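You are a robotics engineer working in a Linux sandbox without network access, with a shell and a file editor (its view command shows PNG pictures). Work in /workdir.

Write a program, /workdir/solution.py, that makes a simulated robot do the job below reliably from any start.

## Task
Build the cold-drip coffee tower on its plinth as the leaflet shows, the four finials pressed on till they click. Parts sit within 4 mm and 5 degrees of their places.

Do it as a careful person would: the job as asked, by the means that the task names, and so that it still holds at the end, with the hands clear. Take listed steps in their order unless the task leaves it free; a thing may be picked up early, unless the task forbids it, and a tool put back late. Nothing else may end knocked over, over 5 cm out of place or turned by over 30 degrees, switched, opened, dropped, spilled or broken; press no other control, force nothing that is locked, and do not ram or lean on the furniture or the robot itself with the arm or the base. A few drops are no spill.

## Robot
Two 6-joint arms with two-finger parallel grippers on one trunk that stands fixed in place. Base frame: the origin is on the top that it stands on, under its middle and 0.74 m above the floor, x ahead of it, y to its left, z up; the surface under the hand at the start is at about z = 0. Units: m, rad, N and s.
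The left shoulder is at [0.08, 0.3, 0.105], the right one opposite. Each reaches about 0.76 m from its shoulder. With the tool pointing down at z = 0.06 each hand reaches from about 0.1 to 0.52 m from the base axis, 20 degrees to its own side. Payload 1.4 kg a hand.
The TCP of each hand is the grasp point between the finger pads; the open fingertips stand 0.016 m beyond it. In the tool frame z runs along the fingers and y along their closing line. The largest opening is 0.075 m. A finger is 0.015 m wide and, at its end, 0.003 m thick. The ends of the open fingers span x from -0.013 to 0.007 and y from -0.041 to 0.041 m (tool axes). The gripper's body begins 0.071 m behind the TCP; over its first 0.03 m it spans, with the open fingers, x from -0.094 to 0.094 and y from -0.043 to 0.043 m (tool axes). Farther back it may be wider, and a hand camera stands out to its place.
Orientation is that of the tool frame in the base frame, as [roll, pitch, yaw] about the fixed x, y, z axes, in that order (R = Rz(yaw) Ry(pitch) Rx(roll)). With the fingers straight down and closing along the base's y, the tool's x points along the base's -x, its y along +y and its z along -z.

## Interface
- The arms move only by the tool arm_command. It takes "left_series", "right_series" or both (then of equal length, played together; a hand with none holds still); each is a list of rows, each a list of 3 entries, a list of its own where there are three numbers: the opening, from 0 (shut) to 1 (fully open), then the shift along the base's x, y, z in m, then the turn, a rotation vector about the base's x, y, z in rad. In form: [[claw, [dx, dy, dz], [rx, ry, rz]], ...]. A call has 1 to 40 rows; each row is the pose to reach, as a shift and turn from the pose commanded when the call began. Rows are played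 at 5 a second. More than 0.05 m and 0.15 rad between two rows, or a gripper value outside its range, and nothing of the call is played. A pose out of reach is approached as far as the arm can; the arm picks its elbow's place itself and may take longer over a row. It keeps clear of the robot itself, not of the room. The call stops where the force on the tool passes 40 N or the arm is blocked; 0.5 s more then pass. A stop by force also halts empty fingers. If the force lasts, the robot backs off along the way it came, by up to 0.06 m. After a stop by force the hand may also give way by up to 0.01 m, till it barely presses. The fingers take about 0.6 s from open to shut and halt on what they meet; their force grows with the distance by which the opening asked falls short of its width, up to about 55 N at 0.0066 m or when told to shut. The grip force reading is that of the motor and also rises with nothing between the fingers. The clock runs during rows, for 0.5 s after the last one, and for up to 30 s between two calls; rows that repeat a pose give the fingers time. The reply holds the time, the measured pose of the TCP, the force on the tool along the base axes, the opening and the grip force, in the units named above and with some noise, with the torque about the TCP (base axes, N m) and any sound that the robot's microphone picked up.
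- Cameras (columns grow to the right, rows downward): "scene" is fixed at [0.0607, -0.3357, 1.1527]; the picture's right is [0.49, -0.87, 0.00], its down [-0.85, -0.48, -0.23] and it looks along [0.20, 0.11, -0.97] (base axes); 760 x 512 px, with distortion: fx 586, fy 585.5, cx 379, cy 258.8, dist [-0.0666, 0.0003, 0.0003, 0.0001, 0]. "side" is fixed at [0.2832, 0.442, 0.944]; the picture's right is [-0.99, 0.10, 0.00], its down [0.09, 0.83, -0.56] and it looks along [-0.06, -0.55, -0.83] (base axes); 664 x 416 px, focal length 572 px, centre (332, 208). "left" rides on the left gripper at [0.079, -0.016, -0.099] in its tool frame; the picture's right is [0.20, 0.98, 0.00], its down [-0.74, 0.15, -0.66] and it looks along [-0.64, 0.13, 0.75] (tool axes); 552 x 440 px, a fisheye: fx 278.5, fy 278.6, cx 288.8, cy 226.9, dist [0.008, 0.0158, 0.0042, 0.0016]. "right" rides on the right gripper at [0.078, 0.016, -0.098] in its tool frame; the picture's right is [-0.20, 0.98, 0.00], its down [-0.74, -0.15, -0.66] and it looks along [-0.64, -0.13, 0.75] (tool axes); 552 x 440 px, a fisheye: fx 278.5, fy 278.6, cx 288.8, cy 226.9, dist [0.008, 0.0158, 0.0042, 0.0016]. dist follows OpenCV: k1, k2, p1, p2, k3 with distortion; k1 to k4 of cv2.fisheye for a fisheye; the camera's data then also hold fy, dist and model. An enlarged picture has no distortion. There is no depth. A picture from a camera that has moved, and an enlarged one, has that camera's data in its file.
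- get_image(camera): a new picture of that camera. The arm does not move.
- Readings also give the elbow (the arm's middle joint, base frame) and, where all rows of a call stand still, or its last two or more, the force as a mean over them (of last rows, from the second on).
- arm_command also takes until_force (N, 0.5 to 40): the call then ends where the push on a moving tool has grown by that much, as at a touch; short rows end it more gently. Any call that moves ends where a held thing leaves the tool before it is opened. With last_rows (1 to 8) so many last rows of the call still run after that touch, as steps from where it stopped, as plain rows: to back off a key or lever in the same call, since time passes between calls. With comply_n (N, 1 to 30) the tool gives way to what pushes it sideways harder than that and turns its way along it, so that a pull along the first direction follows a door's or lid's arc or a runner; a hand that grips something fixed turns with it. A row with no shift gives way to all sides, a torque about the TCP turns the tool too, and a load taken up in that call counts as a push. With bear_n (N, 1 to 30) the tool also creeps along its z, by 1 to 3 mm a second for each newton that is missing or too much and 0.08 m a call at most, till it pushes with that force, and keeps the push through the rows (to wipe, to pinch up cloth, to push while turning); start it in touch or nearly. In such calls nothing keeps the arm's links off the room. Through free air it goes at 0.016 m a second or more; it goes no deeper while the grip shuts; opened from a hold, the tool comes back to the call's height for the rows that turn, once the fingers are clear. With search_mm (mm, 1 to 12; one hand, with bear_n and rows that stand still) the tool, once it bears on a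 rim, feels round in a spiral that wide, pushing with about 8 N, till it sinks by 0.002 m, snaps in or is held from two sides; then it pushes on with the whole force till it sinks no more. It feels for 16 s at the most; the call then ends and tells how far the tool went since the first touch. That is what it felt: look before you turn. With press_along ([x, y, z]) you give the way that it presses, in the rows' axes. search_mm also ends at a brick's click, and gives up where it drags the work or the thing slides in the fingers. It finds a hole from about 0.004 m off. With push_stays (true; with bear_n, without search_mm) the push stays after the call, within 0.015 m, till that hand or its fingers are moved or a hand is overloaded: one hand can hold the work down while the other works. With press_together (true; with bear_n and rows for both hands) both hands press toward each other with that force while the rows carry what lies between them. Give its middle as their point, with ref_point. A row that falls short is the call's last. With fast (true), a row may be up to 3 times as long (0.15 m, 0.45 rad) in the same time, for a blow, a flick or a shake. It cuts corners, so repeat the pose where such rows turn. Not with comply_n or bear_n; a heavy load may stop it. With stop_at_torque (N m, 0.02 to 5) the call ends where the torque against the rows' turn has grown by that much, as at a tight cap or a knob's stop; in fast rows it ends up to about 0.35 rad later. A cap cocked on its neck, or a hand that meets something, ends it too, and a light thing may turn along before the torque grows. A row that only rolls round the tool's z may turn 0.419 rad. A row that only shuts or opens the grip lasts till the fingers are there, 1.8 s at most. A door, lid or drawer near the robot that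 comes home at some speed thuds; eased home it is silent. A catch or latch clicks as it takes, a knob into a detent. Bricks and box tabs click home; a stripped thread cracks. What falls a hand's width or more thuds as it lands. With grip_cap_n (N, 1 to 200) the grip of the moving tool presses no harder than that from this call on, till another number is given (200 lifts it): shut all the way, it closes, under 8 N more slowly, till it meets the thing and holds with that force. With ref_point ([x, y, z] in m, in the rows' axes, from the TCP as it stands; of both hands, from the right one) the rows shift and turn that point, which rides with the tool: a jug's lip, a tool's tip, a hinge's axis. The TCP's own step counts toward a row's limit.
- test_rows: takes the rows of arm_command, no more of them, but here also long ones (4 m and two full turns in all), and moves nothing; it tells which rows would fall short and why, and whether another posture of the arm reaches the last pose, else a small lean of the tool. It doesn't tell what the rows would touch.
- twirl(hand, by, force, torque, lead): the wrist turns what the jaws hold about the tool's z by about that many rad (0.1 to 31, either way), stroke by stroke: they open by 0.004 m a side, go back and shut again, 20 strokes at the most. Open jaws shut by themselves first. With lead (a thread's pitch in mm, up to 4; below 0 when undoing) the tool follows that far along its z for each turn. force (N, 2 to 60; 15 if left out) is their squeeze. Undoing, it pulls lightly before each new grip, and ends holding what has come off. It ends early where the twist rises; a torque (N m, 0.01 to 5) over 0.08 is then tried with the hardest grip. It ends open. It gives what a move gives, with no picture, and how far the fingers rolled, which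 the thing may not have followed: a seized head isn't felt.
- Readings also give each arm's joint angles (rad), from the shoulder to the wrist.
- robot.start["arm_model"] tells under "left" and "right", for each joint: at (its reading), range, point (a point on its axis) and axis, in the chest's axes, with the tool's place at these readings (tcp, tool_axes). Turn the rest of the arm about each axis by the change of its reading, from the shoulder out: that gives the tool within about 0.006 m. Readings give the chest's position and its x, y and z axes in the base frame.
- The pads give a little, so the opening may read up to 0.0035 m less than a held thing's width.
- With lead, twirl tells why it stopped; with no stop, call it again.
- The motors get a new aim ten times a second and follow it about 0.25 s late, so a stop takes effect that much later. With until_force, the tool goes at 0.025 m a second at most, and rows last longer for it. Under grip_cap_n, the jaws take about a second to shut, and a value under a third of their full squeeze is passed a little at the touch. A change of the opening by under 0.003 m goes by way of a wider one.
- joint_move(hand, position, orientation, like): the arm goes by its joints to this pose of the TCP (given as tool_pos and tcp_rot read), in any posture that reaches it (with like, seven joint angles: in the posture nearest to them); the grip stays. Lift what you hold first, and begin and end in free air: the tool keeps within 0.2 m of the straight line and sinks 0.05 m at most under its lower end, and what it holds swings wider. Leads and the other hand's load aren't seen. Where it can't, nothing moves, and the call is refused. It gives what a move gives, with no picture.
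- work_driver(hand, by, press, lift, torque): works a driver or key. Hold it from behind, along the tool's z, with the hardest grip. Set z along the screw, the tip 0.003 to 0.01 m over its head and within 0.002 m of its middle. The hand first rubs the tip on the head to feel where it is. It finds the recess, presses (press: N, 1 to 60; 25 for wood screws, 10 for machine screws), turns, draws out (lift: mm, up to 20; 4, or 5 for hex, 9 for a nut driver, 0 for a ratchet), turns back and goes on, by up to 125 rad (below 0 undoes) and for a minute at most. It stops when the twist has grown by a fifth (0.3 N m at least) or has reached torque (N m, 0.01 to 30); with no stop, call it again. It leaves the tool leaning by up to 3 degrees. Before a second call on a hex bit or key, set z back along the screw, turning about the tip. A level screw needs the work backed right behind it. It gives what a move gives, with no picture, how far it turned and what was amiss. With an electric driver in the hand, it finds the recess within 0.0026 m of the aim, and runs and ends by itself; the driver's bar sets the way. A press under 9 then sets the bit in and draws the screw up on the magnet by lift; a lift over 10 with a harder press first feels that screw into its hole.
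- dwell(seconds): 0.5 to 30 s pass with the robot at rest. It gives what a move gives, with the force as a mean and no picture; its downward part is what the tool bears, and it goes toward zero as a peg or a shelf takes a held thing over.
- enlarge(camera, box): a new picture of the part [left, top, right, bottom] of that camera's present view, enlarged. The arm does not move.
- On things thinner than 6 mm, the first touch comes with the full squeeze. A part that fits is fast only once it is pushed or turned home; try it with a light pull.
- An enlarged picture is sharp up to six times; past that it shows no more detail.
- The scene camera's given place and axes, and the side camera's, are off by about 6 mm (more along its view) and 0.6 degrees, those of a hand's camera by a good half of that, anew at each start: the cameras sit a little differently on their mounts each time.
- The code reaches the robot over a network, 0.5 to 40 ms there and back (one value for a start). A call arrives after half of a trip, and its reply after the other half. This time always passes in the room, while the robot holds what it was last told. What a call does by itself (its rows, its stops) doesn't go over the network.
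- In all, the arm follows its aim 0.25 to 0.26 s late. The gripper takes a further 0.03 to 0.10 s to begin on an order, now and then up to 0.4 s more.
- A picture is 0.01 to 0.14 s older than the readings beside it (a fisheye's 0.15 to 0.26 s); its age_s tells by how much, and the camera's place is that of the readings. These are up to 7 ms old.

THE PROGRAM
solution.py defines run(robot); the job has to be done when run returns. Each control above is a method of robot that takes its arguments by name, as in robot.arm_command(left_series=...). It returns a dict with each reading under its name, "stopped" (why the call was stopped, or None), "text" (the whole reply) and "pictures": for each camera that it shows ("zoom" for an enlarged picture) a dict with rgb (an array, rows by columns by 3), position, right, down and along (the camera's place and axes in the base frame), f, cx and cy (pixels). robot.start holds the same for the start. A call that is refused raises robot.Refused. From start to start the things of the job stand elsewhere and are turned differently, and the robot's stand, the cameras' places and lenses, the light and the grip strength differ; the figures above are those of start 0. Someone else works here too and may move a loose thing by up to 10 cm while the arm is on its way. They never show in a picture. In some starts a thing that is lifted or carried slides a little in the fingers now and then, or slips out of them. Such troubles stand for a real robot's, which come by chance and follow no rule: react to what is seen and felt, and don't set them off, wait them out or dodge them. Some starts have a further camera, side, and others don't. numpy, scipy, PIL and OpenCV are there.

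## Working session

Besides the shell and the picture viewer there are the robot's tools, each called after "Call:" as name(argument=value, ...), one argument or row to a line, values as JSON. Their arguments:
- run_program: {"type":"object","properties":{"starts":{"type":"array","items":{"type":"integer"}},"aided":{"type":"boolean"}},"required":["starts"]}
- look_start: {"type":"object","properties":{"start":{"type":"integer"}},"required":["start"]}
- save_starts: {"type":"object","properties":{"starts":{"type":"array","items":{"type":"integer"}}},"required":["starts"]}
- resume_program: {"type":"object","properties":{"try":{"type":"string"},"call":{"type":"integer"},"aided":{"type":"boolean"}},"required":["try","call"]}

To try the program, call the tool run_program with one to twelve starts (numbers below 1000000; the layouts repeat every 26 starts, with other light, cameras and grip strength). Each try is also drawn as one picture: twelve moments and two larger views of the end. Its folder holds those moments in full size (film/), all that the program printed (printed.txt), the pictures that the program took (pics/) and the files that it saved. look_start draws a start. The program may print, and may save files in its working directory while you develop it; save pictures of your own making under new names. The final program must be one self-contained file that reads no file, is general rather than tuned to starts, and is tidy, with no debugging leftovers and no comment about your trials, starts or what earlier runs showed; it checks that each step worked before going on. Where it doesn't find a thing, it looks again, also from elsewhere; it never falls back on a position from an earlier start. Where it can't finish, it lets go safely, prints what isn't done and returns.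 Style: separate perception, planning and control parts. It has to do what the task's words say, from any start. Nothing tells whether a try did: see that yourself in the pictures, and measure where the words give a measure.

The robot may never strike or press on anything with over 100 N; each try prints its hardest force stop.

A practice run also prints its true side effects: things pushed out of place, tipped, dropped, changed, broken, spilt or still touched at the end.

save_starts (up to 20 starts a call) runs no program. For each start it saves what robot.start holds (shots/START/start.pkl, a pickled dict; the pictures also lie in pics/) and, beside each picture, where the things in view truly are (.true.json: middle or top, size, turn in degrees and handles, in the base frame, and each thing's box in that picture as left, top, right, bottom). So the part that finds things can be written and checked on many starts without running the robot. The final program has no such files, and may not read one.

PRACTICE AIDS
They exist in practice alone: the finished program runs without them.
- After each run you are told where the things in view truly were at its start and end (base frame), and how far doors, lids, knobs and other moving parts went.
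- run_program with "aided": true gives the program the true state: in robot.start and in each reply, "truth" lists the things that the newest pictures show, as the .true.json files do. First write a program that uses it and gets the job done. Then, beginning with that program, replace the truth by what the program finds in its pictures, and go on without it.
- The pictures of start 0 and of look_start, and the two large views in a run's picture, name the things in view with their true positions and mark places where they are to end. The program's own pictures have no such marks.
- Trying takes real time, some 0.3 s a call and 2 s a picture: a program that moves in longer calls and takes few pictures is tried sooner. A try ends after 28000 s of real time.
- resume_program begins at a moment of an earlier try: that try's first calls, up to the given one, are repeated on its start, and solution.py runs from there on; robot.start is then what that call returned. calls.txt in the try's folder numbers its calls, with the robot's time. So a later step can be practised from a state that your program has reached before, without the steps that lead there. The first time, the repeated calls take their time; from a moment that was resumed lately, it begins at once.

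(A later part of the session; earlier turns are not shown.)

```bash
cd /workdir && cat src/44_world.py src/46_find.py src/42_spot.py
```

```text
# ---------------------------------------------------------------- perception: keeping track of the things

FEWEST_POINTS = 30
NO_UPSET = np.zeros((6, 6))


def on_table(slide, twist=0.0):
    """Covariance of the pose of a thing that stands flat."""
    return variances([slide, slide, 0.0002, 0.001, 0.001, twist])


def standing(slide):
    """Covariance of the pose of a part relative to its seat."""
    return variances([slide, slide, 0.0003, 0.005, 0.005, 0.0])


class World:
    """The cameras and the things, and the ways to learn about them from pictures."""
    SHAPE_ERROR = 0.0002

    def __init__(self, robot):
        self.robot, self.belief, self.bodies, self.clutter = robot, Belief(), [], []
        views = {name: View(picture) for name, picture in robot.start["pictures"].items()}
        self.hands = {hand: HandCamera(self.belief, hand, views[hand], told_pose(robot.start, hand)) for hand in SIDES}
        self.fixed = [FixedCamera(self.belief, name, views[name]) for name in ("scene", "side") if name in views]

    def of_kind(self, kind):
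        return [body for body in self.bodies if body.kind is kind]

    def obstacles(self, *skipped):
        return [(body.pose, body.kind.blocks) for body in self.bodies
                if body not in skipped and not body.holder] + self.clutter

    def add(self, kind, pose, covariance):
        self.bodies.append(Body(self.belief, kind, pose, covariance))
        return self.bodies[-1]

    def forget(self, *bodies):
        self.bodies = [body for body in self.bodies if body not in bodies]

    def rest_on(self, body, support, pose, covariance):
        """Takes the body to stand at this pose, which is known relative to its support."""
        body.pose, body.holder = pose, None
        self.belief.rebase(body.index, [(support, carried(pose[:3, 3] - support.pose[:3, 3]))], covariance)

    def doubt(self, body, covariance):
        self.belief.rebase(body.index, [(body, np.eye(6))], covariance)

    def take(self, body, camera):
        body.pose, links = self.sighting(camera, body)
        body.holder, body.peg = camera, None
        self.belief.rebase(body.index, links, np.zeros((6, 6)))

    def leave(self, body):
        body.pose, links = self.placing(body)
        body.holder = None
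        self.belief.rebase(body.index, links, np.zeros((6, 6)))

    def placing(self, body):
        """The body's pose in the base frame, and the links that this depends on."""
        if not body.holder:
            return body.pose, [(body, np.eye(6))]
        eye, slopes = body.holder.locate()
        pose, rot = eye @ body.pose, eye[:3, :3]
        return pose, [(body, block_diag(rot, rot)), (body.holder, carried(pose[:3, 3] - eye[:3, 3]) @ slopes)]

    def sighting(self, camera, body, view=None):
        """The body's pose in the camera's frame, and the links that this depends on."""
        if body.holder is camera:
            return body.pose, [(body, np.eye(6))]
        (pose, links), (eye, slopes) = self.placing(body), camera.locate(view)
        back = block_diag(eye[:3, :3].T, eye[:3, :3].T)
        links = links + [(camera, -carried(pose[:3, 3] - eye[:3, 3]) @ slopes)]
        return inverse(eye) @ pose, [(member, back @ part) for member, part in links]

    def picture(self, camera):
        return View(self.robot.get_image(camera=camera.name)["pictures"][camera.name])

    def zoom(self, camera, points, margin):
        """An enlarged picture round points given in the camera's frame, or None if they are out of view."""
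        lens = camera.lens
        pixels = lens.project(points)[points[:, 2] > 0.02]
        if not lens.inside(np.r_[pixels, pixels.mean(axis=0, keepdims=True)] if len(pixels) else pixels, 10).any():
            return None
        margin = margin * lens.focal[0] / np.linalg.norm(points.mean(axis=0))
        low, high = np.maximum(pixels.min(axis=0) - margin, 0), np.minimum(pixels.max(axis=0) + margin, lens.size)
        size = lens.size * np.clip(((high - low) / lens.size).max(), 1 / 6, 1)
        if size[0] > 0.6 * lens.size[0]:
            return self.picture(camera)
        corner = np.clip((low + high - size) / 2, 0, lens.size - size)
        box = np.r_[corner, corner + size].astype(int).tolist()
        return View(self.robot.enlarge(camera=camera.name, box=box)["pictures"]["zoom"])

    def occluders(self, camera, view, kind, pose, skipped=None):
        """The solids, in the camera's frame, that may hide a thing at this pose."""
        back, middle = inverse(camera.locate(view)[0]), apply(pose, kind.height / 2 * UP)
        solids = [solid for hand in self.hands.values() if hand is not camera for solid in placed(hand.shape(), back)]
        if camera.name in SIDES:
            solids += placed(hand_shape(camera.opening), inverse(camera.mount))
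        for body in self.bodies:
            other = body.pose if body.holder is camera else back @ self.placing(body)[0]
            centre = apply(other, body.kind.height / 2 * UP)
            reach = sum(np.hypot(k.radius, k.height / 2) / np.linalg.norm(c)
                        for k, c in ((kind, middle), (body.kind, centre)))
            if body is not skipped and np.linalg.norm(unit(centre) - unit(middle)) < 1.2 * reach:
                solids += placed(body.kind.shape, other)
        return solids

    def absorb(self, fit, prior, links):
        """Takes in a fit, no further than the shapes are known: least of all in depth and for small outlines."""
        middle = fit.points.mean(axis=0)
        extent, ray = 2 * np.sqrt(np.mean(np.sum((fit.points - middle) ** 2, axis=1))), unit(middle)
        floor = block_diag(np.eye(3) + np.outer(ray, ray) * (middle @ middle) / extent ** 2, np.eye(3) * 2 / extent ** 2)
        lever = carried(fit.pose[:3, 3] - middle)
        damping = np.linalg.inv(np.eye(6) + fit.information @ lever @ floor @ lever.T * self.SHAPE_ERROR ** 2)
        pull = fit.information @ step_between(prior, fit.pose) + fit.pull
        self.belief.observe(links, damping @ fit.information, damping @ pull)

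    def measure(self, camera, view, body, upset):
        """Takes in what a picture shows of a body, and tells whether it was found.

        upset is the covariance of a sudden shift that the body may have had; it is assumed if it fits clearly better.
        """
        kind, (prior, links) = body.kind, self.sighting(camera, body, view)
        axis, slopes = prior[:3, 2] * kind.round, links[0][1]
        least = block_diag(np.eye(3) * 0.0004 ** 2, (np.eye(3) - np.outer(axis, axis)) * 0.004 ** 2)
        spread, occluders = 2 * self.belief.spread(links) + least, self.occluders(camera, view, kind, prior, body)
        fit = fit_pose(view, kind.shape, prior, spread, occluders)
        if upset.any() and fit.quality < 0.9:
            other = fit_pose(view, kind.shape, prior, spread + slopes @ upset @ slopes.T, occluders)
            if other.quality > max(fit.quality + 0.06, kind.least_fit + 0.05) and len(other.points) >= FEWEST_POINTS:
                note('  upset', camera.name, kind.name, '%.2f %.2f' % (fit.quality, other.quality), (step_between(prior, other.pose) * 1000).round(1))
                self.doubt(body, upset)
                fit = other
        note_fit(self, camera, view, body, fit, prior)
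        found = fit.quality > kind.least_fit and len(fit.points) >= FEWEST_POINTS
        if found:
            self.absorb(fit, prior, links)
        return found

    def in_sight(self, camera, body):
        pose = self.sighting(camera, body)[0]
        occluders = self.occluders(camera, None, body.kind, pose, body)
        return len(outline_of(camera.lens, body.kind.shape, pose, occluders).points) >= FEWEST_POINTS

    def look(self, camera, *bodies, upset=NO_UPSET):
        """Measures bodies in one picture and returns those that were found. The last one may have had an upset."""
        shown = [body for body in bodies if self.in_sight(camera, body)]
        if not shown:
            return []
        sightings = [self.sighting(camera, body) for body in shown]
        points = [apply(pose, corners_of(body.kind.blocks)) for body, (pose, _) in zip(shown, sightings)]
        doubt = max(np.linalg.eigvalsh(self.belief.spread(links)[:3, :3]).max() for _, links in sightings)
        margin = 0.003 + 2.5 * np.sqrt(doubt) + 1.5 * np.sqrt(upset.diagonal()[:3].max())
        view = self.zoom(camera, np.concatenate(points), margin)
        return [body for body in shown if view and self.measure(camera, view, body, upset * (body is bodies[-1]))]

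    def compare(self, cameras, body, guides, upset=NO_UPSET):
        """Measures a body together with the things that it is to fit, by the first camera that shows them."""
        for camera in cameras:
            if camera.name in SIDES:
                camera.loosen(0.02)
            if self.in_sight(camera, body):
                found = self.look(camera, *guides, body, upset=upset)
                if body in found and len(found) > 1:
                    return True
        return False

    def measure_fingers(self, camera):
        """Finds where the camera sits on its hand from the fingertips that it sees."""
        prior, shape = inverse(camera.mount), finger_shape(FINGER_END, camera.opening)
        tips = apply(prior, [(0, y * (camera.opening / 2 + 0.006), z) for y in (-1, 1) for z in (-0.008, 0.018)])
        view = self.zoom(camera, tips, 0.01)
        slopes = -block_diag(prior[:3, :3], prior[:3, :3]) @ carried(-camera.mount[:3, 3])
        links = [(camera, slopes @ np.eye(len(camera.errors))[camera.MOUNT])]
        spread = 2 * self.belief.spread(links) + variances([0.0004] * 3, [0.002] * 3)
        fit = fit_pose(view, shape, prior, spread, placed(finger_shape(FINGER_ROOT, camera.opening), prior))
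        if fit.quality > 0.7:
            self.absorb(fit, prior, links)
        return fit.quality > 0.7
# ---------------------------------------------------------------- perception: finding what is missing

class Finder:
    """Finds the kit's things in wide pictures, and maps the bare table and whatever else stands on it."""

    def __init__(self, world):
        self.world, self.pegs, self.stale = world, ON_RACK, True
        self.bare, self.covered = np.zeros((2,) + TopView.GRID.shape[:2], bool)

    def missing(self):
        return {kind: count - len(self.world.of_kind(kind)) for kind, count in STOCK.items()
                if len(self.world.of_kind(kind)) < count}

    def scan(self, camera, least_quality):
        view = self.world.picture(camera)
        top, self.stale = TopView(view, camera.locate(view)[0]), False
        for kind in STOCK:
            for _, pose in top.spots(kind, STOCK[kind] + 5) if kind in self.missing() else ():
                if kind in self.missing() and not self._taken(kind, pose):
                    self._try(camera, kind, pose, least_quality)
            if self.world.of_kind(PLINTH) and not self.world.of_kind(LEAFLET) and camera.name not in SIDES:
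                self._add_leaflet(camera, view)
        if camera.name not in SIDES:
            self._map(top)

    def _taken(self, kind, pose):
        points = apply(pose, [(0, 0, 0.005), (0, 0, kind.height / 2)])
        return any(block_distances(points, [(body.pose, body.kind.blocks * [1, 1, 1, 0, 1, 1])]).min() < 0.003
                   for body in self.world.bodies if not body.holder)

    def _try(self, camera, kind, pose, least_quality):
        """Looks closely at a spot and, if a missing thing of this colour stands there, adds it."""
        world = self.world
        view = world.zoom(camera, apply(inverse(camera.locate()[0]) @ pose, corners_of(kind.blocks)), 0.025 if kind is RACK else 0.015)
        if view is None:
            return
        back, fits = inverse(camera.locate(view)[0]), []
        axes = block_diag(back[:3, :3], back[:3, :3])
        for rival in (CARAFE, CYLINDER, FLASK) if kind.patch[0] == "glass" else (kind,):
            shape = rival.shape + [solid for rider, at in self.pegs * (kind is RACK) for solid in placed(rider.shape, at)]
            spread = axes @ variances([0.006, 0.006, 0.005, 0.008, 0.008, 0 if kind.round else 0.05]) @ axes.T
            for prior in (back @ pose, back @ pose @ spin(np.pi))[:1 + (kind is RACK)]:
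                fit = fit_pose(view, shape, prior, spread, world.occluders(camera, view, rival, prior))
                if len(fit.points) > 0.5 * len(outline_of(view, shape, prior).points):
                    fits.append((fit, rival))
        fit, kind = max(fits, key=lambda pair: pair[0].quality, default=(None, None))
        if kind in self.missing() and fit.quality > least_quality + 0.08 * (kind is FINIAL):
            found = inverse(back) @ fit.pose
            body = world.add(kind, frame(rot_z(yaw_of(found)), found[:3, 3] * [1, 1, 0]), on_table(0.03, 0.1 * (not kind.round)))
            world.absorb(fit, *world.sighting(camera, body, view))
            for rod_kind, peg in self.pegs * (kind is RACK):
                rod = world.add(rod_kind, peg, np.eye(6))
                world.rest_on(rod, body, body.pose @ peg, standing(0.0005))
                rod.peg = peg

    def lose(self, body):
        """Forgets a thing that is not where it was, and with the rack all that stood on it."""
        rods = [rod for rod in self.world.bodies if rod.peg is not None and body.kind is RACK]
        if body.kind is RACK:
            self.pegs = [(rod.kind, rod.peg) for rod in rods]
        self.world.forget(body, *rods)
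        self.stale = True

    def take_stock(self, camera):
        """Loses the things whose places on the table a new picture shows to be empty."""
        world = self.world
        top = TopView(world.picture(camera), camera.locate()[0])
        for body in [body for body in world.bodies if body.kind.patch and not body.seated and not body.holder]:
            if top.lacks(body.kind, body.pose) and world.in_sight(camera, body):
                if not world.look(camera, body, upset=on_table(0.01, 0.1 * (not body.kind.round))):
                    note('  vanished', body.kind.name)
                    self.lose(body)

    def _add_leaflet(self, camera, view):
        """The leaflet leans behind the plinth, on the side away from the robot."""
        plinth, back = self.world.of_kind(PLINTH)[0].pose, inverse(camera.locate(view)[0])
        pose = plinth @ spin(np.copysign(np.pi / 2, plinth[:2, 1] @ plinth[:2, 3])) @ frame(rot_y(LEAFLET_LEAN), (0.26, 0, 0))
        axes, pose = block_diag(back[:3, :3], back[:3, :3]), back @ pose
        for slide, twist in ((0.04, 0.1), (0.01, 0.02)):
            spread = axes @ variances([slide, slide, 0.004, 0.005, 0.005, twist]) @ axes.T
            fit = fit_pose(view, LEAFLET.shape, pose, spread)
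            pose = fit.pose
        if fit.quality > 0.6:
            self.world.add(LEAFLET, inverse(back) @ pose, on_table(0.005, 0.01))

    def _map(self, top):
        """Notes where the table is bare, and where something covers it that is neither the robot nor a known thing."""
        world = self.world
        things = [apply(pose, corners_of(blocks)) for pose, blocks in STAND] + [
            apply(world.placing(body)[0], corners_of(body.kind.blocks)) for body in world.bodies]
        arms = [centre + circle(8) * (radius + 0.02) for camera in world.hands.values() for centre, radius in zip(
            *robot_balls(link_frames(camera.name, camera.joints), hand_balls(camera.name, camera.opening)))]
        bare, clear_view = cv2.blur(top.likeness(0.0)["table"], (2, 2)) > 0.5, top.seen & ~top.shadow_of(arms)
        self.bare = bare | self.bare & ~clear_view
        self.covered = (self.covered | clear_view) & ~self.bare & ~top.shadow_of(things)
        other = self.covered.astype(np.uint8)
        beyond = cv2.morphologyEx(other | ~top.seen, cv2.MORPH_OPEN, cv2.getStructuringElement(cv2.MORPH_ELLIPSE, (45, 45)))
        depth = cv2.distanceTransform(other, cv2.DIST_L2, 5) * top.CELL * (cv2.dilate(beyond, np.ones((9, 9))) == 0)
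        depth *= np.min([np.linalg.norm(top.GRID - shoulder(hand)[:2], axis=2) for hand in SIDES], axis=0) < 0.7
        world.clutter = []
        while depth.max() > 0.008 and len(world.clutter) < 40:
            cell = np.unravel_index(depth.argmax(), depth.shape)
            radius = depth[cell]
            world.clutter.append((shift(*top.GRID[cell], 0), np.array([drum(radius + 0.004, 0, 0.02 + 2 * radius)])))
            depth[np.linalg.norm(top.GRID - top.GRID[cell], axis=2) < 1.2 * radius + 0.006] = 0
# ---------------------------------------------------------------- perception: spotting things on the table by colour

def ramp(x, low, high):
    return np.clip((x - low) / (high - low), 0, 1).astype(np.float32)


class TopView:
    """A picture laid out flat on the table, with each spot's likeness to the colours of the kit."""
    CELL = 0.003
    GRID = np.stack(np.meshgrid(np.arange(-0.3, 0.85, CELL), np.arange(-0.95, 0.8, CELL), indexing="ij"), axis=-1)

    def __init__(self, view, camera_pose):
        self.view, self.camera_pose = view, camera_pose
        self.logs = np.log(cv2.GaussianBlur(view.rgb, (0, 0), 0.7).astype(np.float32) + 8)
        x, y = np.moveaxis(self.GRID, -1, 0)
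        colours, self.seen = self._laid_out(0.0)
        middle = colours[self.seen & (x > 0.05) & (x < 0.5) & (np.abs(y + 0.1) < 0.5)]
        self.table = np.median(middle[middle[:, 0] >= np.median(middle[:, 0]) - 0.2], axis=0) if len(middle) else 0.0

    def _laid_out(self, height, grid=GRID):
        points = np.concatenate([grid, np.full(grid.shape[:2] + (1,), height)], axis=2)
        points = apply(inverse(self.camera_pose), points)
        pixels = self.view.project(points.reshape(-1, 3)).reshape(grid.shape)
        return self.view.sample(self.logs, pixels), self.view.inside(pixels) & (points[..., 2] > 0.02)

    def likeness(self, height, grid=GRID):
        colours, seen = self._laid_out(height, grid)
        red, light, blue = np.moveaxis(colours - self.table, -1, 0)
        warm, yellow = red - light, light - blue
        maps = {"table": ramp(-np.abs(warm), -0.07, -0.04) * ramp(-np.abs(yellow - 0.02), -0.12, -0.07) * ramp(light, -0.6, -0.4),
                "dark wood": ramp(warm, 0.0, 0.06) * ramp(-light, 0.12, 0.3) * ramp(-yellow, -0.4, -0.25),
                "light wood": ramp(warm, 0.05, 0.12) * ramp(yellow, 0.03, 0.12),
                "brass": ramp(yellow, 0.25, 0.6) * ramp(-warm, -0.55, -0.4),
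                "glass": ramp(-warm, 0.01, 0.05) * ramp(-light, 0.05, 0.2) * ramp(light, -1.5, -1.1),
                "white": ramp(-yellow, 0.03, 0.08) * ramp(light, -0.15, 0.0)}
        return {name: likeness * seen for name, likeness in maps.items()}

    def lacks(self, kind, pose):
        """Whether the table shows where a thing should stand."""
        colour, height, half_x, half_y, radius = kind.patch
        points = apply(pose, circle(16) * (np.array([half_x, half_y, 0]) + 0.6 * radius) / 1000)
        maps = self.likeness(pose[2, 3] + height / 1000, points[None, :, :2])
        return maps["table"].mean() > max(0.5, maps[colour].mean())

    def shadow_of(self, clouds):
        """The spots of the table that the hulls of these clouds of points hide from the camera."""
        eye, mask = self.camera_pose[:3, 3], np.zeros(self.GRID.shape[:2], np.uint8)
        for points in clouds:
            flat = eye + (points - eye) * eye[2] / np.maximum(eye[2] - points[:, 2:], 0.05)
            cells = np.int32((flat[:, :2] - self.GRID[0, 0]) / self.CELL)[:, ::-1]
            cv2.fillConvexPoly(mask, cv2.convexHull(np.ascontiguousarray(cells)), 1)
        return cv2.dilate(mask, np.ones((7, 7))) > 0

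    def spots(self, kind, count):
        """The likeliest poses of a thing that stands on the table: its colour within its footprint, table around."""
        colour, height, half_x, half_y, radius = kind.patch
        maps, half = self.likeness(height / 1000), np.array([half_x, half_y]) / 1000
        reach = int((np.hypot(*half) + radius / 1000 + 0.03) / self.CELL)
        offsets = np.stack(np.mgrid[-reach:reach + 1, -reach:reach + 1], axis=-1) * self.CELL
        yaws, scores = np.arange(0, np.pi, np.pi / 30 if half_x else np.pi), []
        for yaw in yaws:
            gap = np.linalg.norm(np.maximum(np.abs(offsets @ rot_z(yaw)[:2, :2]) - half, 0), axis=2) - radius / 1000
            inner, outer = (np.float32(m / m.sum()) for m in (gap <= 0, (gap > 0.008) & (gap < 0.022)))
            scores.append(cv2.filter2D(maps[colour], -1, inner - 0.6 * outer)
                          * (0.25 + 0.75 * cv2.filter2D(maps["table"], -1, outer)))
        best, turned, found = np.max(scores, axis=0), np.argmax(scores, axis=0), []
        while len(found) < count and best.max() > 0.13:
            cell = np.unravel_index(best.argmax(), best.shape)
            found.append((float(best[cell]), frame(rot_z(yaws[turned[cell]]), np.r_[self.GRID[cell], 0])))
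            best[np.linalg.norm(self.GRID - self.GRID[cell], axis=2) < max(1.2 * kind.radius, 0.018)] = 0
        return found
```

```bash
cd /workdir && ls runs/014_start30/film runs/014_start30/pics | head -30; grep -v "see \|settle" runs/014_start29/notes.txt | tail -32 | cut -c1-200; grep -v "see \|settle" runs/014_start35/notes.txt | awk '$1>=690 && $1<=790' | cut -c1-200
```

```text
runs/014_start30/film:
00_0s.png
01_40s.png
02_81s.png
03_130s.png
04_195s.png
05_263s.png
06_387s.png
07_456s.png
08_545s.png
09_611s.png
10_644s.png
11_668s.png

runs/014_start30/pics:
000_left.json
000_left.png
000_right.json
000_right.png
000_scene.json
000_scene.png
000_side.json
000_side.png
011_scene.json
011_scene.png
012_zoom.json
012_zoom.png
013_zoom.json
013_zoom.png
014_zoom.json
276   home? 0.1 False
282   placed [True, True] [-0.7  0.1  0.6] 0.7
286 STEP wooden leg left 0.98 16 0.017 True
297   grip wooden leg 0.0154 56.0
309   second view True
312   before belief-truth held [ 2.  -0.8 -0.8] support [nan nan nan]
313   entered -7.4 [ -0.1  -0.4   7.4 -55.5 -45.8 -11.3]
314   down [0.  0.  0.2 2.7 1.2 4. ] [0.9, -2.3, 2.1]
318   second view True
318   home? -0.4 False
324   placed [True, True] [0.3 0.  0.1] 0.1
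328 STEP shelf left 0.92 8 0.058 True
337   grip shelf 0.057 56.0
341   test left hand would fall short: row 23 (row 23: joint 4 at its end (1 is at the shoulder); short by 0.026 m and 4.503 rad; another posture of the arm reaches the last pose)
341   barred left [-0.96 -0.03  1.85  1.21  0.12  0.6 ]
341 MISHAP the shelf sits in the fingers so that it cannot be put there
344 MISHAP the shelf sits in the fingers so that it cannot be put there
347 MISHAP the shelf sits in the fingers so that it cannot be put there
350 MISHAP the shelf sits in the fingers so that it cannot be put there
353 MISHAP the shelf sits in the fingers so that it cannot be put there
356 MISHAP the shelf sits in the fingers so that it cannot be put there
358 MISHAP the shelf sits in the fingers so that it cannot be put there
360 MISHAP the shelf sits in the fingers so that it cannot be put there
362 Traceback (most recent call last):
  File "solution.py", line 2222, in run
    b.build()
    ~~~~~~~^^
  File "solution.py", line 2090, in build
    raise Stuck(f"the {step.kind.name} could not be seated")
<run_path>.Stuck: the shelf could not be seated

366   heard thud
690   grip shelf 0.0571 53.1
694   test right hand would fall short: row 14 (row 14: joint 4 at its end (1 is at the shoulder); short by 0.041 m and 5.515 rad; another posture of the arm reaches the last pose)
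694   barred right [-0.76 -0.3   2.57  0.82 -0.2   1.57]
707 STEP shelf right 0.53 30 0.053 True
717   grip shelf 0.0517 52.4
723 MISHAP stopped in row 10 (right hand): the held thing left the tool; the commanded pose is now the measured one
725   LOST shelf 0.0 [ 0.257 -0.322  0.206]
736 survey 1.7 {}
742 STEP shelf right 0.48 30 0.053 True
751   grip shelf 0.0513 52.7
764   second view True
765   before belief-truth held [-4.1 -2.1  0.8] support [-4.6 -1.   1. ]
766   entered -8.2 [  0.4   0.9   9.4  21.3 -35.2  -8.3]
767   down [-1.1 -1.  -0.3 -9.6  7.6  3.5] [1.5, -0.6, 3.4]
771   second view True
771   home? 1.2 False
777   placed [True, True] [0.6 0.5 0. ] 0.6
781 STEP finial right 0.66 30 0.019 True
790   grip finial 0.0173 53.1
```

View /workdir/runs/014_start30/film.png

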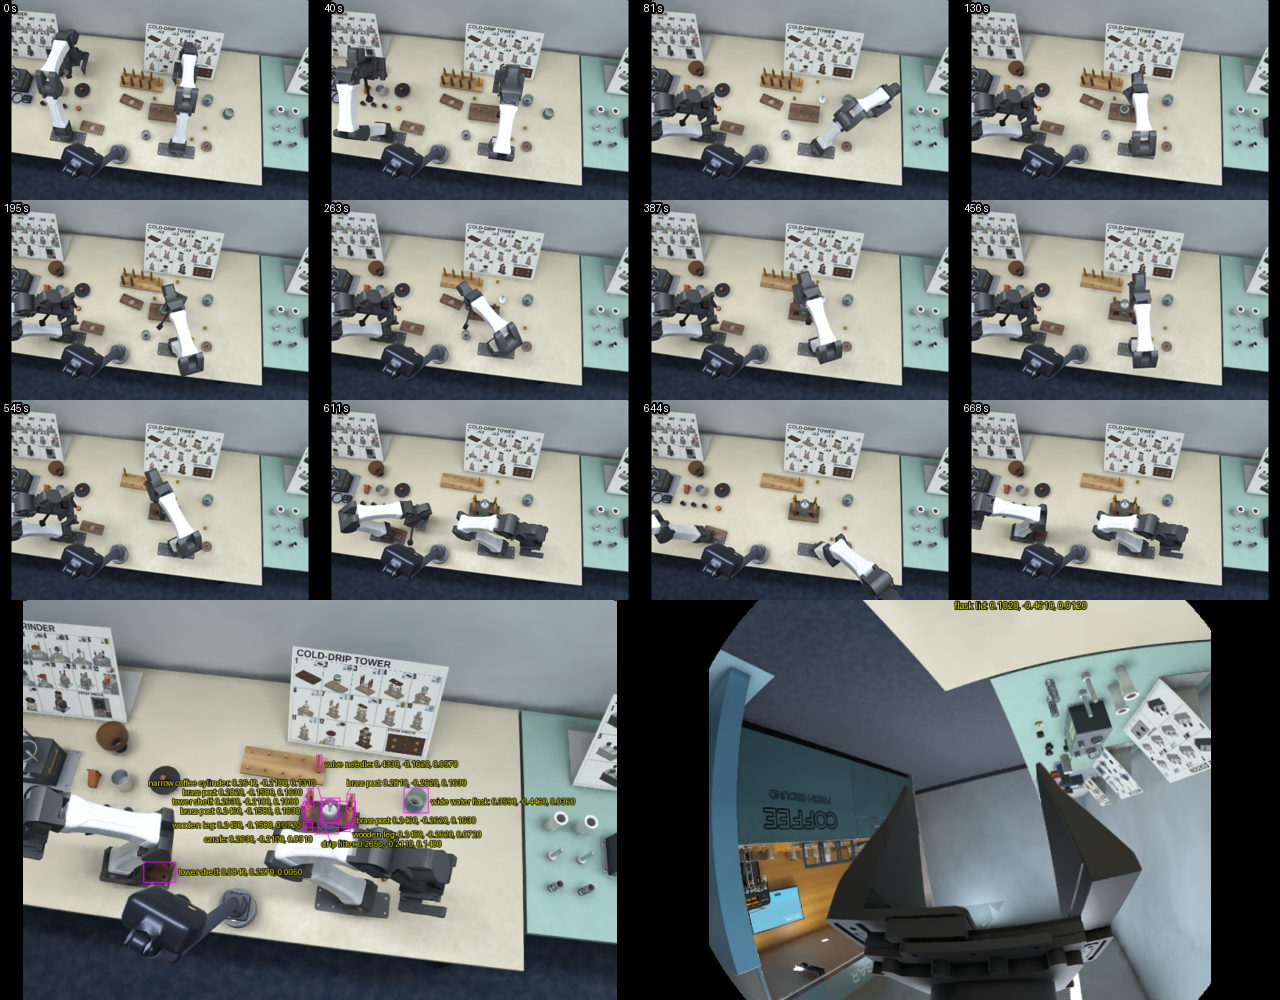

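```bash
cd /workdir && grep -v "see \|settle" runs/014_start33/notes.txt | awk '$1>=880 && $1<=1090' | cut -c1-170; grep -v "see \|settle" runs/014_start35/notes.txt | awk '$1>=595 && $1<=695' | grep -v "  test" | cut -c1-170 | tail -22
```

```text
886   second view True
892   second view True
895   before belief-truth held [-5.2 -0.2  0.3] support [-4.7 -0.   0.8]
896   entered -9.5 [ -0.8   1.4   9.5 -30.7 -12.2  -6.9]
897   down [0.3 1.3 0.3 5.5 1.3 3.9] [0.9, -2.4, 2.6]
901   second view True
901   home? -0.2 False
907   placed [True, True] [ 0.3 -0.6  0. ] 0.1
911 MISHAP stopped in row 3 (left hand): the arm was blocked (arm near the other arm); the commanded pose is now the measured one
922   test right hand would fall short: row 16, 17 (row 16: the arm would meet the robot's body; short by 0.027 m and 0.0 rad; no clear posture reaches the last pose from
922   barred right [-1.21 -0.48  2.67  0.9  -0.84 -1.5 ]
924 STEP lid right 0.56 48 0.022 True
934   grip lid 0.0205 59.8
947   second view True
954   before belief-truth held [-5.   0.8  0.4] support [-5.4  0.5  0.5]
955   entered -7.7 [  0.1   3.7   7.7   2.6 -14.8  -6.4]
956   down [  0.2   2.  -18.1  -6.8   2.4   0.4] [1.5, -1.5, 0.5]
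957   down [-0.2  0.9 -8.3 -7.4  5.3  0.2] [1.7, -1.0, 1.7]
958   down [ -2.   -0.2  -4.6 -16.1  30.8  -1.7] [-0.4, 0.0, 3.6]
962   second view True
962   home? 5.2 False
967   second view True
973   before belief-truth held [-5.3 -0.2  0.6] support [-5.4  0.3  0.6]
974   entered -7.1 [  0.8   2.9   7.1   3.  -17.7 -33.5]
975   down [ -0.5   2.  -17.7  -6.7   3.3  -2.4] [0.4, -0.2, 1.9]
976   down [-0.4  1.3 -8.3 -8.3  4.9 -2. ] [1.5, -1.2, 1.5]
977   down [ -2.3  -0.4  -3.9 -15.8  28.8  -2.3] [0.3, -1.3, 0.7]
981   second view True
981   home? 3.9 False
986   second view True
990   before belief-truth held [-4.9  0.2  0.6] support [-5.3  0.1  0.7]
991   entered -8.5 [  0.4   2.2   8.5  10.1 -20.3 -13.5]
992   down [ -0.6   3.  -17.   -0.8   2.6   3.2] [1.1, -1.3, 2.1]
993   down [-0.3  1.6 -7.9 -3.2  7.1  1.4] [2.2, -1.7, 2.1]
994   down [ -1.4   1.2  -6.3 -15.3  32.7   1.3] [0.4, 0.4, 3.3]
999   second view True
1002   before belief-truth held [-5.  -0.2  1.5] support [-5.2  0.1  0.7]
1003   entered -8.3 [  0.8   1.3   8.3  10.1 -29.6 -23.2]
1004   down [ -0.4   2.3 -17.1  -3.2   0.6  -0.8] [0.7, -0.4, 1.1]
1005   down [-0.8  1.6 -7.1 -5.1  3.1 -0.5] [0.0, 0.3, 2.3]
1006   down [ -2.7   0.5  -5.5 -16.9  38.2   0.5] [0.2, -0.7, 4.1]
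1011   second view True
1016   before belief-truth held [-5.3  0.1  1. ] support [-5.1  0.1  0.7]
1017   entered -6.4 [ -0.3   2.9   6.4  -2.   -7.7 -25.4]
1018   down [ -0.8   1.9 -19.4  -8.2   6.9  -2.6] [1.8, -0.8, 2.1]
1019   down [-0.5  1.1 -9.2 -9.1  6.7 -1.3] [0.7, -0.9, 1.4]
1020   down [ -2.6  -0.4  -4.4 -18.5  29.9  -2.7] [0.8, 0.4, 3.0]
1024   second view True
1024   home? 5.0 False
1029   second view True
1033   before belief-truth held [-5.6  0.2  0.6] support [-5.1  0.   0.7]
1034   entered -7.0 [  1.3   2.    7.    4.5 -15.9 -29.3]
1035   down [ -0.9   1.9 -17.7  -3.7   4.6   4.2] [0.7, -0.8, 1.6]
1036   down [-0.   2.5 -8.5 -5.4  6.2  6.1] [0.3, 0.1, 1.5]
1037   down [ -3.5   1.9  -5.8 -17.2  39.3   9.5] [-0.3, -0.3, 3.4]
1042   second view True
1049   before belief-truth held [-6.   1.   0.6] support [-5.1  0.   0.7]
1050   entered -0.4 [ -2.8   2.4   0.4  -0.7   7.5 -39.5]
1055   second view True
1059   before belief-truth held [-4.5  0.3  0.4] support [-5.3  0.   0.7]
1060   entered -8.6 [  1.1   2.8   8.6   4.6 -14.8 -30.8]
1061   down [ -0.2   2.3 -16.1  -4.1   5.5   1.1] [0.0, -0.6, 2.2]
1062   down [-0.   2.6 -7.6 -6.1 10.2  2.9] [0.3, 0.5, 1.0]
1063   down [ -2.5   1.5  -6.  -20.2  42.5   0.6] [-0.2, -1.0, 3.8]
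1068   second view True
1071   before belief-truth held [-5.4 -0.4  1. ] support [-6.1 -0.1  0.7]
1072   entered -8.3 [  0.9   3.7   8.3   4.2 -15.4 -26.1]
1073   down [ -0.7   2.2 -17.9  -3.4   6.3   1.3] [0.8, -0.4, 2.6]
1074   down [-0.4  1.8 -7.9 -6.2 11.7  0.7] [0.2, -0.3, 1.9]
1075   down [ -2.    1.5  -6.7 -19.3  35.    1.9] [-1.2, -0.1, 3.9]
1076 MISHAP the lid does not go in
595   placed [True, True] [ 1.8 -1.   0.8] 0.4
602   barred right [ 1.11  0.55  1.55  0.43 -1.08 -0.97]
603   barred right [ 1.1   0.73  1.22  0.92 -1.16 -1.35]
604   barred right [ 1.14  0.44  1.77  0.09 -0.95 -0.69]
606 STEP brass post left 0.37 16 0.014 [0.24  0.085]
616   grip brass post 0.0126 53.1
635 STEP brass post right 0.99 30 0.014 True
646   grip brass post 0.0126 52.9
659   second view True
663   before belief-truth held [-3.  -1.4  1.1] support [-4.2 -0.3  0.9]
664   entered -8.8 [ -1.9  -2.3   8.8  18.  -32.6  -7. ]
665   down [ -2.4  -2.7  -0.3 -13.3   2.    5.5] [0.8, -0.2, 4.7]
669   second view True
669   home? 0.3 False
675   placed [True, True] [0.2 0.7 1.6] 0.6
678   barred right [ 2.08 -0.7   2.7   0.82  0.28  0.79]
680 STEP shelf right 0.21 10 0.058 [ 0.24  -0.365]
690   grip shelf 0.0571 53.1
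694   barred right [-0.76 -0.3   2.57  0.82 -0.2   1.57]
```

View /workdir/runs/014_start33/film.png

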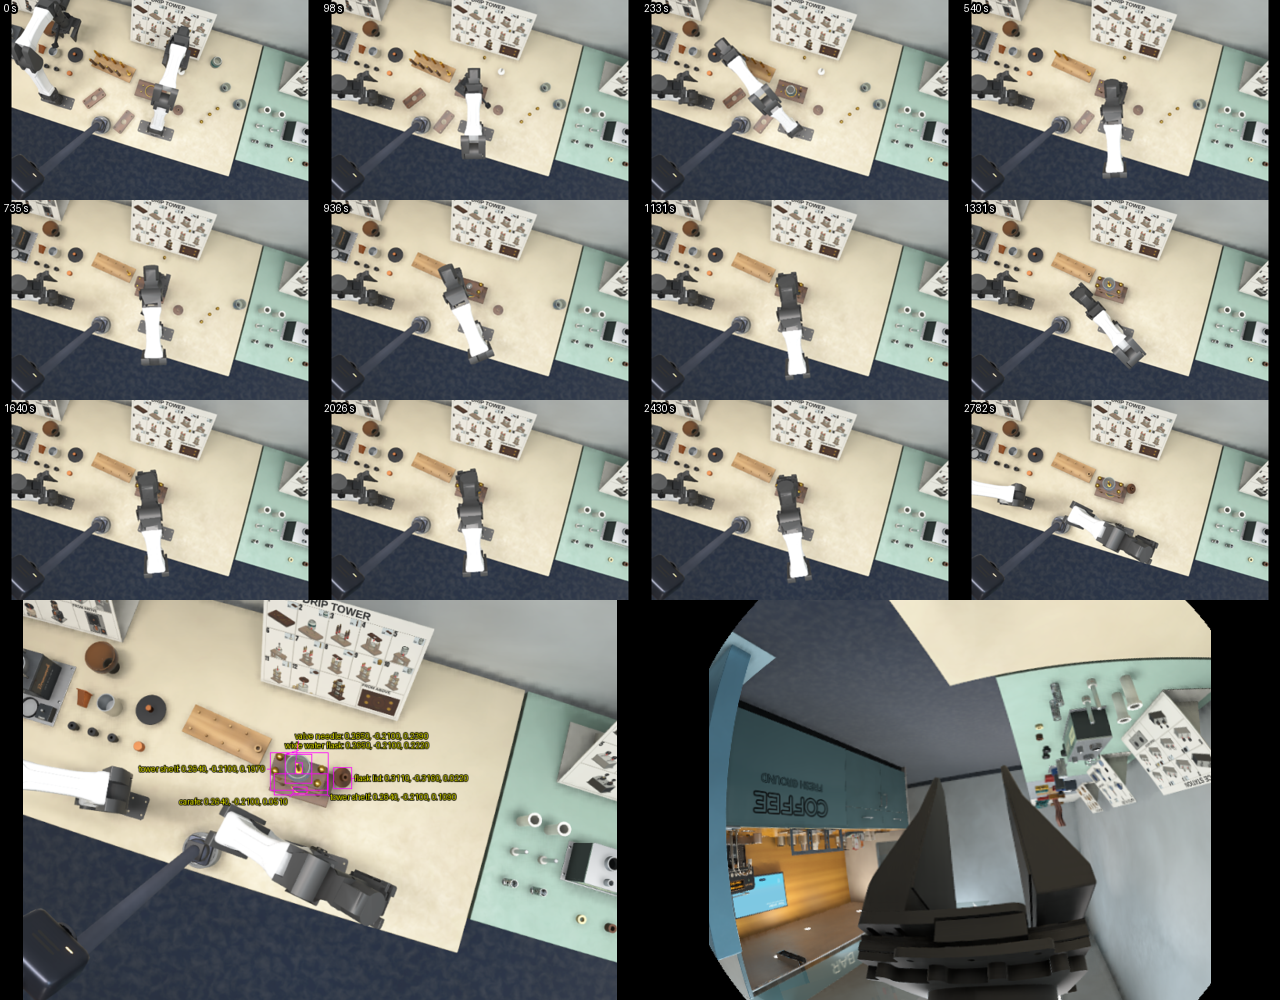

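```bash
cd /workdir && cat src/25_parts.py src/35_build.py rv.py
```

```text
# ---------------------------------------------------------------- the kit

@dataclass(eq=False)
class Kind:
    """A kind of thing, in mm about the middle of its foot.

    blocks: its bulk as upright prisms (half length, half width, corner radius, bore radius, bottom, top).
    patch: how it looks from above (colour, height, half length, half width, corner radius).
    grip: the height of the fingertips' ends on it, and its width there. weight and squeeze are in N.
    """
    name: str
    shape: list
    blocks: list
    patch: tuple = ()
    grip: tuple = (0, 0)
    weight: float = 0.3
    squeeze: float = 200.0
    round: bool = True

    def __post_init__(self):
        self.blocks, self.grip = np.array(self.blocks, float) / 1000, np.array(self.grip, float) / 1000
        self.height = self.blocks[:, 5].max()
        self.radius = (np.hypot(self.blocks[:, 0], self.blocks[:, 1]) + self.blocks[:, 2]).max()
        self.least_fit = 0.38 if "glass" in self.patch else 0.5


def pin(bottom, top):
    """Profile of a chamfered brass pin."""
    return [(3.93, bottom), (3.93, top - 1.5), (2.45, top), (0, top)]


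def drum(radius, bottom, top, bore=0):
    return 0, 0, radius, bore, bottom, top


def corners_of(blocks):
    """Corners of the boxes round some blocks."""
    return np.array([(x * (half_x + corner), y * (half_y + corner), z) for half_x, half_y, corner, _, *levels in blocks
                     for x, y, z in itertools.product((-1, 1), (-1, 1), levels)])


def block_distances(points, things):
    """Distance from each point to the nearest of some things, each given by its pose and its blocks."""
    backs = np.float32([back for pose, blocks in things for back in [inverse(pose)] * len(blocks)])
    half_x, half_y, corner, bore, bottom, top = np.float32(np.concatenate([blocks for _, blocks in things])).T
    x, y, z = (np.float32(points) @ backs[:, k, :3].T + backs[:, k, 3] for k in range(3))
    side = np.hypot(np.maximum(np.abs(x) - half_x, 0), np.maximum(np.abs(y) - half_y, 0)) - corner
    side, end = np.maximum(side, np.where(bore > 0, bore - np.hypot(x, y), -1)), np.maximum(bottom - z, z - top)
    return np.where((side > 0) & (end > 0), np.hypot(side, end), np.maximum(side, end)).min(axis=-1)


PINS = [(x, y) for x in (-52, 52) for y in (-18, 18)]
RACK_PINS = [(x, y) for y in (-27, 27) for x in (-103, -51, 1, 53)]
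RACK_CUP = (105, 0)
SPIGOT = Lathe([(5.25, 0), (13.6, 0), (14.95, 1.3), (14.95, 15.9), (5.25, 15.9), (5.25, 0)])

PLINTH = Kind("plinth", shape_of(
    Slab(169.9, 95.9, 1.5, 18.5), Lathe([(31.1, 20), (33, 20), (33, 25.9), (31.1, 25.9), (31.1, 20), (33, 20)]),
    *[Lathe([(0, 20), (3.9, 20), (3.9, 29.5), (2.75, 30.9), (0, 30.9)], at) for at in PINS]),
    [(84, 47, 1, 0, 0, 20), (52, 18, 4, 0, 20, 31), drum(33, 20, 26)], ("dark wood", 18, 82, 45, 2), round=False)
RACK = Kind("rack", shape_of(Slab(249.8, 89.8, 0, 8.4), Lathe([(0, 8.4), (10.8, 8.4), (10.8, 22.8), (0, 22.8)], RACK_CUP)),
            [(124, 44, 1, 0, 0, 9), (104, 27, 11, 0, 9, 24)], ("light wood", 9, 122, 42, 2), round=False)
LEG = Kind("wooden leg", shape_of(Lathe([(0, 0), (8.42, 0), (8.42, 84.1)] + pin(84.1, 105.1))),
           [drum(8.5, 0, 84), drum(4, 84, 105)], grip=(64, 17))
POST = Kind("brass post", shape_of(Lathe([(0, 0), (6.9, 0), (6.9, 78)] + pin(78, 98))),
            [drum(7, 0, 78), drum(4, 78, 98)], grip=(58, 14), weight=0.7)
SHELF = Kind("shelf", shape_of(Slab(131.8, 57.6, 0.15, 9.85, 8, [(0, 0, 15.5)] + [(x, y, 4.55) for x, y in PINS])),
             [(58, 21, 8, 15.5, 0, 10)], ("dark wood", 9, 57, 20, 8), (2, 58), round=False)
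CARAFE = Kind("carafe", shape_of(
    Lathe([(0, 1.1), (28.55, 1.1), (28.55, 46.1), (22, 62), (0, 62)], clear=True, plain=(2, 3)),
    Ring(21.45, 61.05, 2.1), Ring(28.65, 29.4), Ring(28.65, 43.6)),
    [drum(28.5, 0, 54), drum(23, 54, 62)], ("glass", 32, 0, 0, 28), (24, 57), squeeze=30)
CYLINDER = Kind("coffee cylinder", shape_of(
    SPIGOT, Lathe([(0, 15.9), (23.95, 15.9), (23.95, 66), (0, 66)], clear=True, plain=(2,)),
    Ring(22.35, 65, 2.05), Ring(24.2, 49.2, 0.7)),
    [drum(15, 0, 16), drum(24, 16, 66, 21)], ("glass", 38, 0, 0, 24), (42, 48), squeeze=30)
FLASK = Kind("water flask", shape_of(
    SPIGOT, Lathe([(0, 16), (28.5, 16), (28.5, 72), (0, 72)], clear=True, plain=(2,)),
    Ring(26.95, 71.25, 1.85), *[Ring(28.65, z, 0.75) for z in (31.7, 43.7, 55.7)]),
    [drum(15, 0, 16), drum(28.5, 16, 72, 25.5)], ("glass", 42, 0, 0, 28), (48, 57), squeeze=30)
FILTER = Kind("drip filter", shape_of(
    Lathe([(0, 0), (17.3, 0), (19.45, 2.7), (19.45, 9), (3, 9), (3, 46.7), (5.95, 46.7), (5.95, 58.4), (4.5, 60),
           (0, 60)])),
    [drum(19.5, 0, 9), drum(6, 9, 60)], ("white", 8, 0, 0, 18), (47, 12))
NEEDLE = Kind("valve needle", shape_of(Lathe([(0, 0), (3.9, 0), (3.9, 13.4), (8.92, 13.4), (8.92, 16.3)] + pin(16.3, 93.8))),
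              [drum(9, 13, 17), drum(4, 0, 94)], grip=(76, 8))
LID = Kind("lid", shape_of(
    Lathe([(4.8, 0), (23.4, 0), (23.4, 5.9), (29, 5.9), (29, 10), (10.9, 10), (10.9, 24), (4.8, 24), (4.8, 0)])),
    [drum(29, 0, 10), drum(11, 10, 24)], ("dark wood", 10, 0, 0, 28), (12.5, 22))
FINIAL = Kind("finial", shape_of(
    Lathe([(0, 0), (7.9, 0), (7.9, 10), (9.43, 13.7), (9.43, 17.4), (7.56, 20.9), (4.1, 23.1), (0, 24)])),
    [drum(9.5, 0, 24)], ("brass", 14, 0, 0, 8), (8, 19))
LEAFLET = Kind("leaflet", [(Slab(298, 430, -0.1, 0.1), frame(rot_y(-np.pi / 2), (0, 0, 0.149)))],
               [(3, 215, 2, 0, 0, 298)], round=False)
LEAFLET_LEAN = 0.535

STOCK = {PLINTH: 1, RACK: 1, SHELF: 2, CARAFE: 1, CYLINDER: 1, FLASK: 1, FILTER: 1, LID: 1, FINIAL: 4}
ON_RACK = [(LEG if y < 0 else POST, shift(x / 1000, y / 1000, 0.009)) for x, y in RACK_PINS] + [
    (NEEDLE, shift(RACK_CUP[0] / 1000, RACK_CUP[1] / 1000, 0.0098))]
# ---------------------------------------------------------------- the robot's build

SIDES = {"left": 1, "right": -1}
LOWER = np.array([-2.583, -1.536, 0.035, -1.536, -1.536, -2.06])
UPPER = np.array([2.583, 2.06, 3.054, 1.536, 1.536, 2.06])
AXES = np.array([(0, 0, 1), (0, 1, 0), (0, 1, 0), (0, 1, 0), (0, 0, -1), (1, 0, 0)], float)
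ZEROS = np.array([0, 0, -np.pi / 2, 0, 0, 0])
LINKS = np.array([(0, 0, 0), (0.02, 0, 0), (0, 0, 0.264), (0.245, 0, 0.06), (0.074, 0, 0), (0, 0, 0)])
TOOL = frame([[0, 0, 1], [0, 1, 0], [-1, 0, 0]], (0.1663, 0, -0.044))
MASSES = np.array([0, 1.0, 1.0, 0.45, 0.4, 0.7])
CENTRES = np.array([(0, 0, 0), (0, 0, 0.13), (0.12, 0, 0.055), (0.05, 0, 0.03), (0, 0, 0), (0.07, 0, 0)])
WIDEST = 0.075

FINGER_END = Hull([(7, 0, 16), (-5, 0, 16), (6.3, 2.6, 15.5), (-4.5, 2.6, 15.5),
                   (7.5, 0, -10), (-30, 0, -10), (5, 7.4, -10), (-26, 7.4, -10)])
FINGER_ROOT = Hull([(8.5, -0.3, -8), (-29, -0.3, -8), (6, 7.6, -8), (-26, 7.6, -8),
                    (10, -0.3, -56), (-75, -0.3, -56), (6, 29, -46), (-75, 29, -46), (6, 29, -56)])
PALM = Hull(list(itertools.product((-94, 12), (-50, 50), (-52, -80))))
FINGER_BALLS = [(x, y, z, radius) for z, y, radius, xs in (
    (14, 1.3, 2, (-4, 0.5, 5)), (8, 1.9, 2.6, (-10, -3, 4.5)), (0, 2.6, 3.2, (-18, -11, -3, 4)),
    (-10, 3.7, 4.2, (-26, -16, -6, 3.5)), (-22, 7, 7.5, (-33, -22, -10, 1)), (-34, 10, 10.5, (-45, -31, -16, -2)),
    (-50, 14, 14, (-80, -62, -44, -25, -5))) for x in xs]
PALM_BALLS = [(x, y, -68, 17) for x in (-80, -55, -30, -4) for y in (-29, 0, 29)] + [
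    (-44, 0, -100, 33), (-44, 0, -130, 33), (-44, 0, -166, 36), (-86, 0, -95, 17)]
CAMERA_BALLS = [(87, 16, -108, 19), (62, 12, -110, 10), (42, 9, -112, 10), (22, 6, -114, 10), (2, 3, -116, 10)]
ARM_BALLS = {1: [(0, 0, 130, 42), (0, 0, 200, 42), (0, 0, 264, 50)],
             2: [(60, 0, 55, 42), (125, 0, 60, 38), (185, 0, 60, 38), (245, 0, 60, 42)],
             3: [(40, 0, 45, 36), (74, 0, 50, 40)]}


def shoulder(hand):
    return np.array([0.06, 0.3 * SIDES[hand], 0.105])


def told_pose(reply, hand):
    return frame(Rotation.from_euler("xyz", reply[hand + "_tcp_rot"]).as_matrix(), reply[hand + "_tool_pos"])


def link_frames(hand, joints, errors=np.zeros((6, 6))):
    """The frames of the six links and of the tool, for any array of postures."""
    angles = (np.asarray(joints) + ZEROS)[..., None, None]
    chain = [frame(pos=shoulder(hand))]
    for j, axis in enumerate(AXES):
        joint = np.zeros(angles.shape[:-3] + (4, 4)) + np.eye(4)
        angle, cross = angles[..., j, :, :], skew(axis)
        joint[..., :3, :3] += np.sin(angle) * cross + (1 - np.cos(angle)) * (cross @ cross)
        chain.append(chain[-1] @ moved(frame(pos=LINKS[j]), errors[j]) @ joint)
    return np.stack(chain[1:] + [chain[-1] @ TOOL], axis=-3)


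def tool_pose(hand, joints):
    return link_frames(hand, joints)[..., 6, :, :]


def joints_for(hand, poses):
    """The elbow-up posture for any array of tool poses; NaN where the arm is too short."""
    wrist = poses @ inverse(TOOL)
    x, y, z = np.moveaxis(wrist[..., :3, 3] - shoulder(hand), -1, 0)
    swing = np.arctan2(y, x)
    c, s = np.cos(swing)[..., None], np.sin(swing)[..., None]
    ahead, aside, up = (c * wrist[..., 0, :3] + s * wrist[..., 1, :3], c * wrist[..., 1, :3] - s * wrist[..., 0, :3],
                        wrist[..., 2, :3])
    pitch = np.arctan2(-up[..., 0], ahead[..., 0])
    out, rise = np.hypot(x, y) - LINKS[1, 0] - LINKS[4, 0] * np.cos(pitch), z + LINKS[4, 0] * np.sin(pitch)
    upper, fore = np.linalg.norm(LINKS[2:4], axis=1)
    with np.errstate(invalid="ignore"):
        bend = np.arccos((out ** 2 + rise ** 2 - upper ** 2 - fore ** 2) / (2 * upper * fore))
    lean = np.arctan2(out, rise) - np.arctan2(fore * np.sin(bend), upper + fore * np.cos(bend))
    elbow = bend + np.arctan2(LINKS[3, 2], LINKS[3, 0])
    return np.stack([swing, lean, elbow, pitch - lean - elbow + np.pi / 2, -np.arcsin(np.clip(aside[..., 0], -1, 1)),
                     np.arctan2(-aside[..., 2], aside[..., 1])], axis=-1)


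def joint_margin(joints):
    return np.nan_to_num(np.minimum(joints - LOWER, UPPER - joints).min(axis=-1), nan=-1)


def joint_slopes(frames, point):
    """The step at a point on the hand for a unit turn of each joint, in columns."""
    axes = np.einsum("jab,jb->ja", frames[:6, :3, :3], AXES)
    return np.r_[np.cross(axes, point - frames[:6, :3, 3]).T, axes.T]


def gravity_torques(frames):
    centres = np.einsum("jab,jb->ja", frames[:6, :3, :3], CENTRES) + frames[:6, :3, 3]
    return -9.81 * sum(MASSES[k] * joint_slopes(frames, centres[k])[2] * (np.arange(6) <= k) for k in range(6))


def finger_shape(solid, opening):
    return [(solid, np.diag([1.0, side, 1, 1]) @ shift(0, opening / 2, 0)) for side in (1, -1)]


def hand_shape(opening):
    return finger_shape(FINGER_END, opening) + finger_shape(FINGER_ROOT, opening) + shape_of(PALM)


def hand_balls(hand, opening):
    """Balls (x, y, z, radius) that cover the hand, in the tool's frame."""
    finger = np.array(FINGER_BALLS, float) + [0, opening * 500, 0, 0]
    camera = np.array(CAMERA_BALLS) * [1, -SIDES[hand], 1, 1]
    return np.r_[finger, finger * [1, -1, 1, 1], PALM_BALLS, camera] / 1000


def robot_balls(frames, on_tool):
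    """Centres and radii of balls that cover the arm and what rides on the tool, for any array of link frames."""
    groups = [(6, on_tool)] + [(link, np.array(balls) / 1000) for link, balls in ARM_BALLS.items()]
    centres = [balls[:, :3] @ np.swapaxes(frames[..., k, :3, :3], -1, -2) + frames[..., k, None, :3, 3]
               for k, balls in groups]
    return np.concatenate(centres, axis=-2), np.concatenate([balls[:, 3] for _, balls in groups])
from dev import *
def getrun(n,s):
    L=load(n,s);F=pickle.load(open(f'/workdir/runs/{n:03d}_start{s}/fits.pkl','rb'));return L,F
def viewof(L,i):
    p=dict(list(L['log'][i]['r']['pictures'].values())[0])
    if p['rgb'].ndim<3: p['rgb']=cv2.imdecode(p['rgb'],1)
    return View(p)
KINDS={k.name:k for k in (PLINTH,RACK,LEG,POST,SHELF,CARAFE,CYLINDER,FLASK,FILTER,NEEDLE,LID,FINIAL,LEAFLET)}
def occ_of(f):
    o=placed(hand_shape(f['opening']),inverse(f['mount'])) if f['mount'] is not None else []
    for n,p in f['others']: o+=placed(KINDS[n].shape,p)
    return o
def show(L,F,calls,out,cols=3,s=1,over=True):
    ims=[]
    for f in F['fits']:
        if f['call']+1 in calls:
            v=viewof(L,f['call']);im=cv2.resize(v.rgb,None,fx=s,fy=s,interpolation=cv2.INTER_CUBIC)
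            if over: im=draw(v,KINDS[f['kind']].shape,f['pose'],occ_of(f) if not f['riders'] else (),im,s=s)
            cv2.putText(im,'%d %s %.2f'%(f['call']+1,f['kind'],f['q']),(5,20),0,.6,(0,0,255),2);ims.append(cv2.resize(im,(int(552*s),int(440*s))))
    while len(ims)%cols: ims.append(ims[0]*0)
    cv2.imwrite(out,np.vstack([np.hstack(ims[i:i+cols]) for i in range(0,len(ims),cols)])[...,::-1])
```

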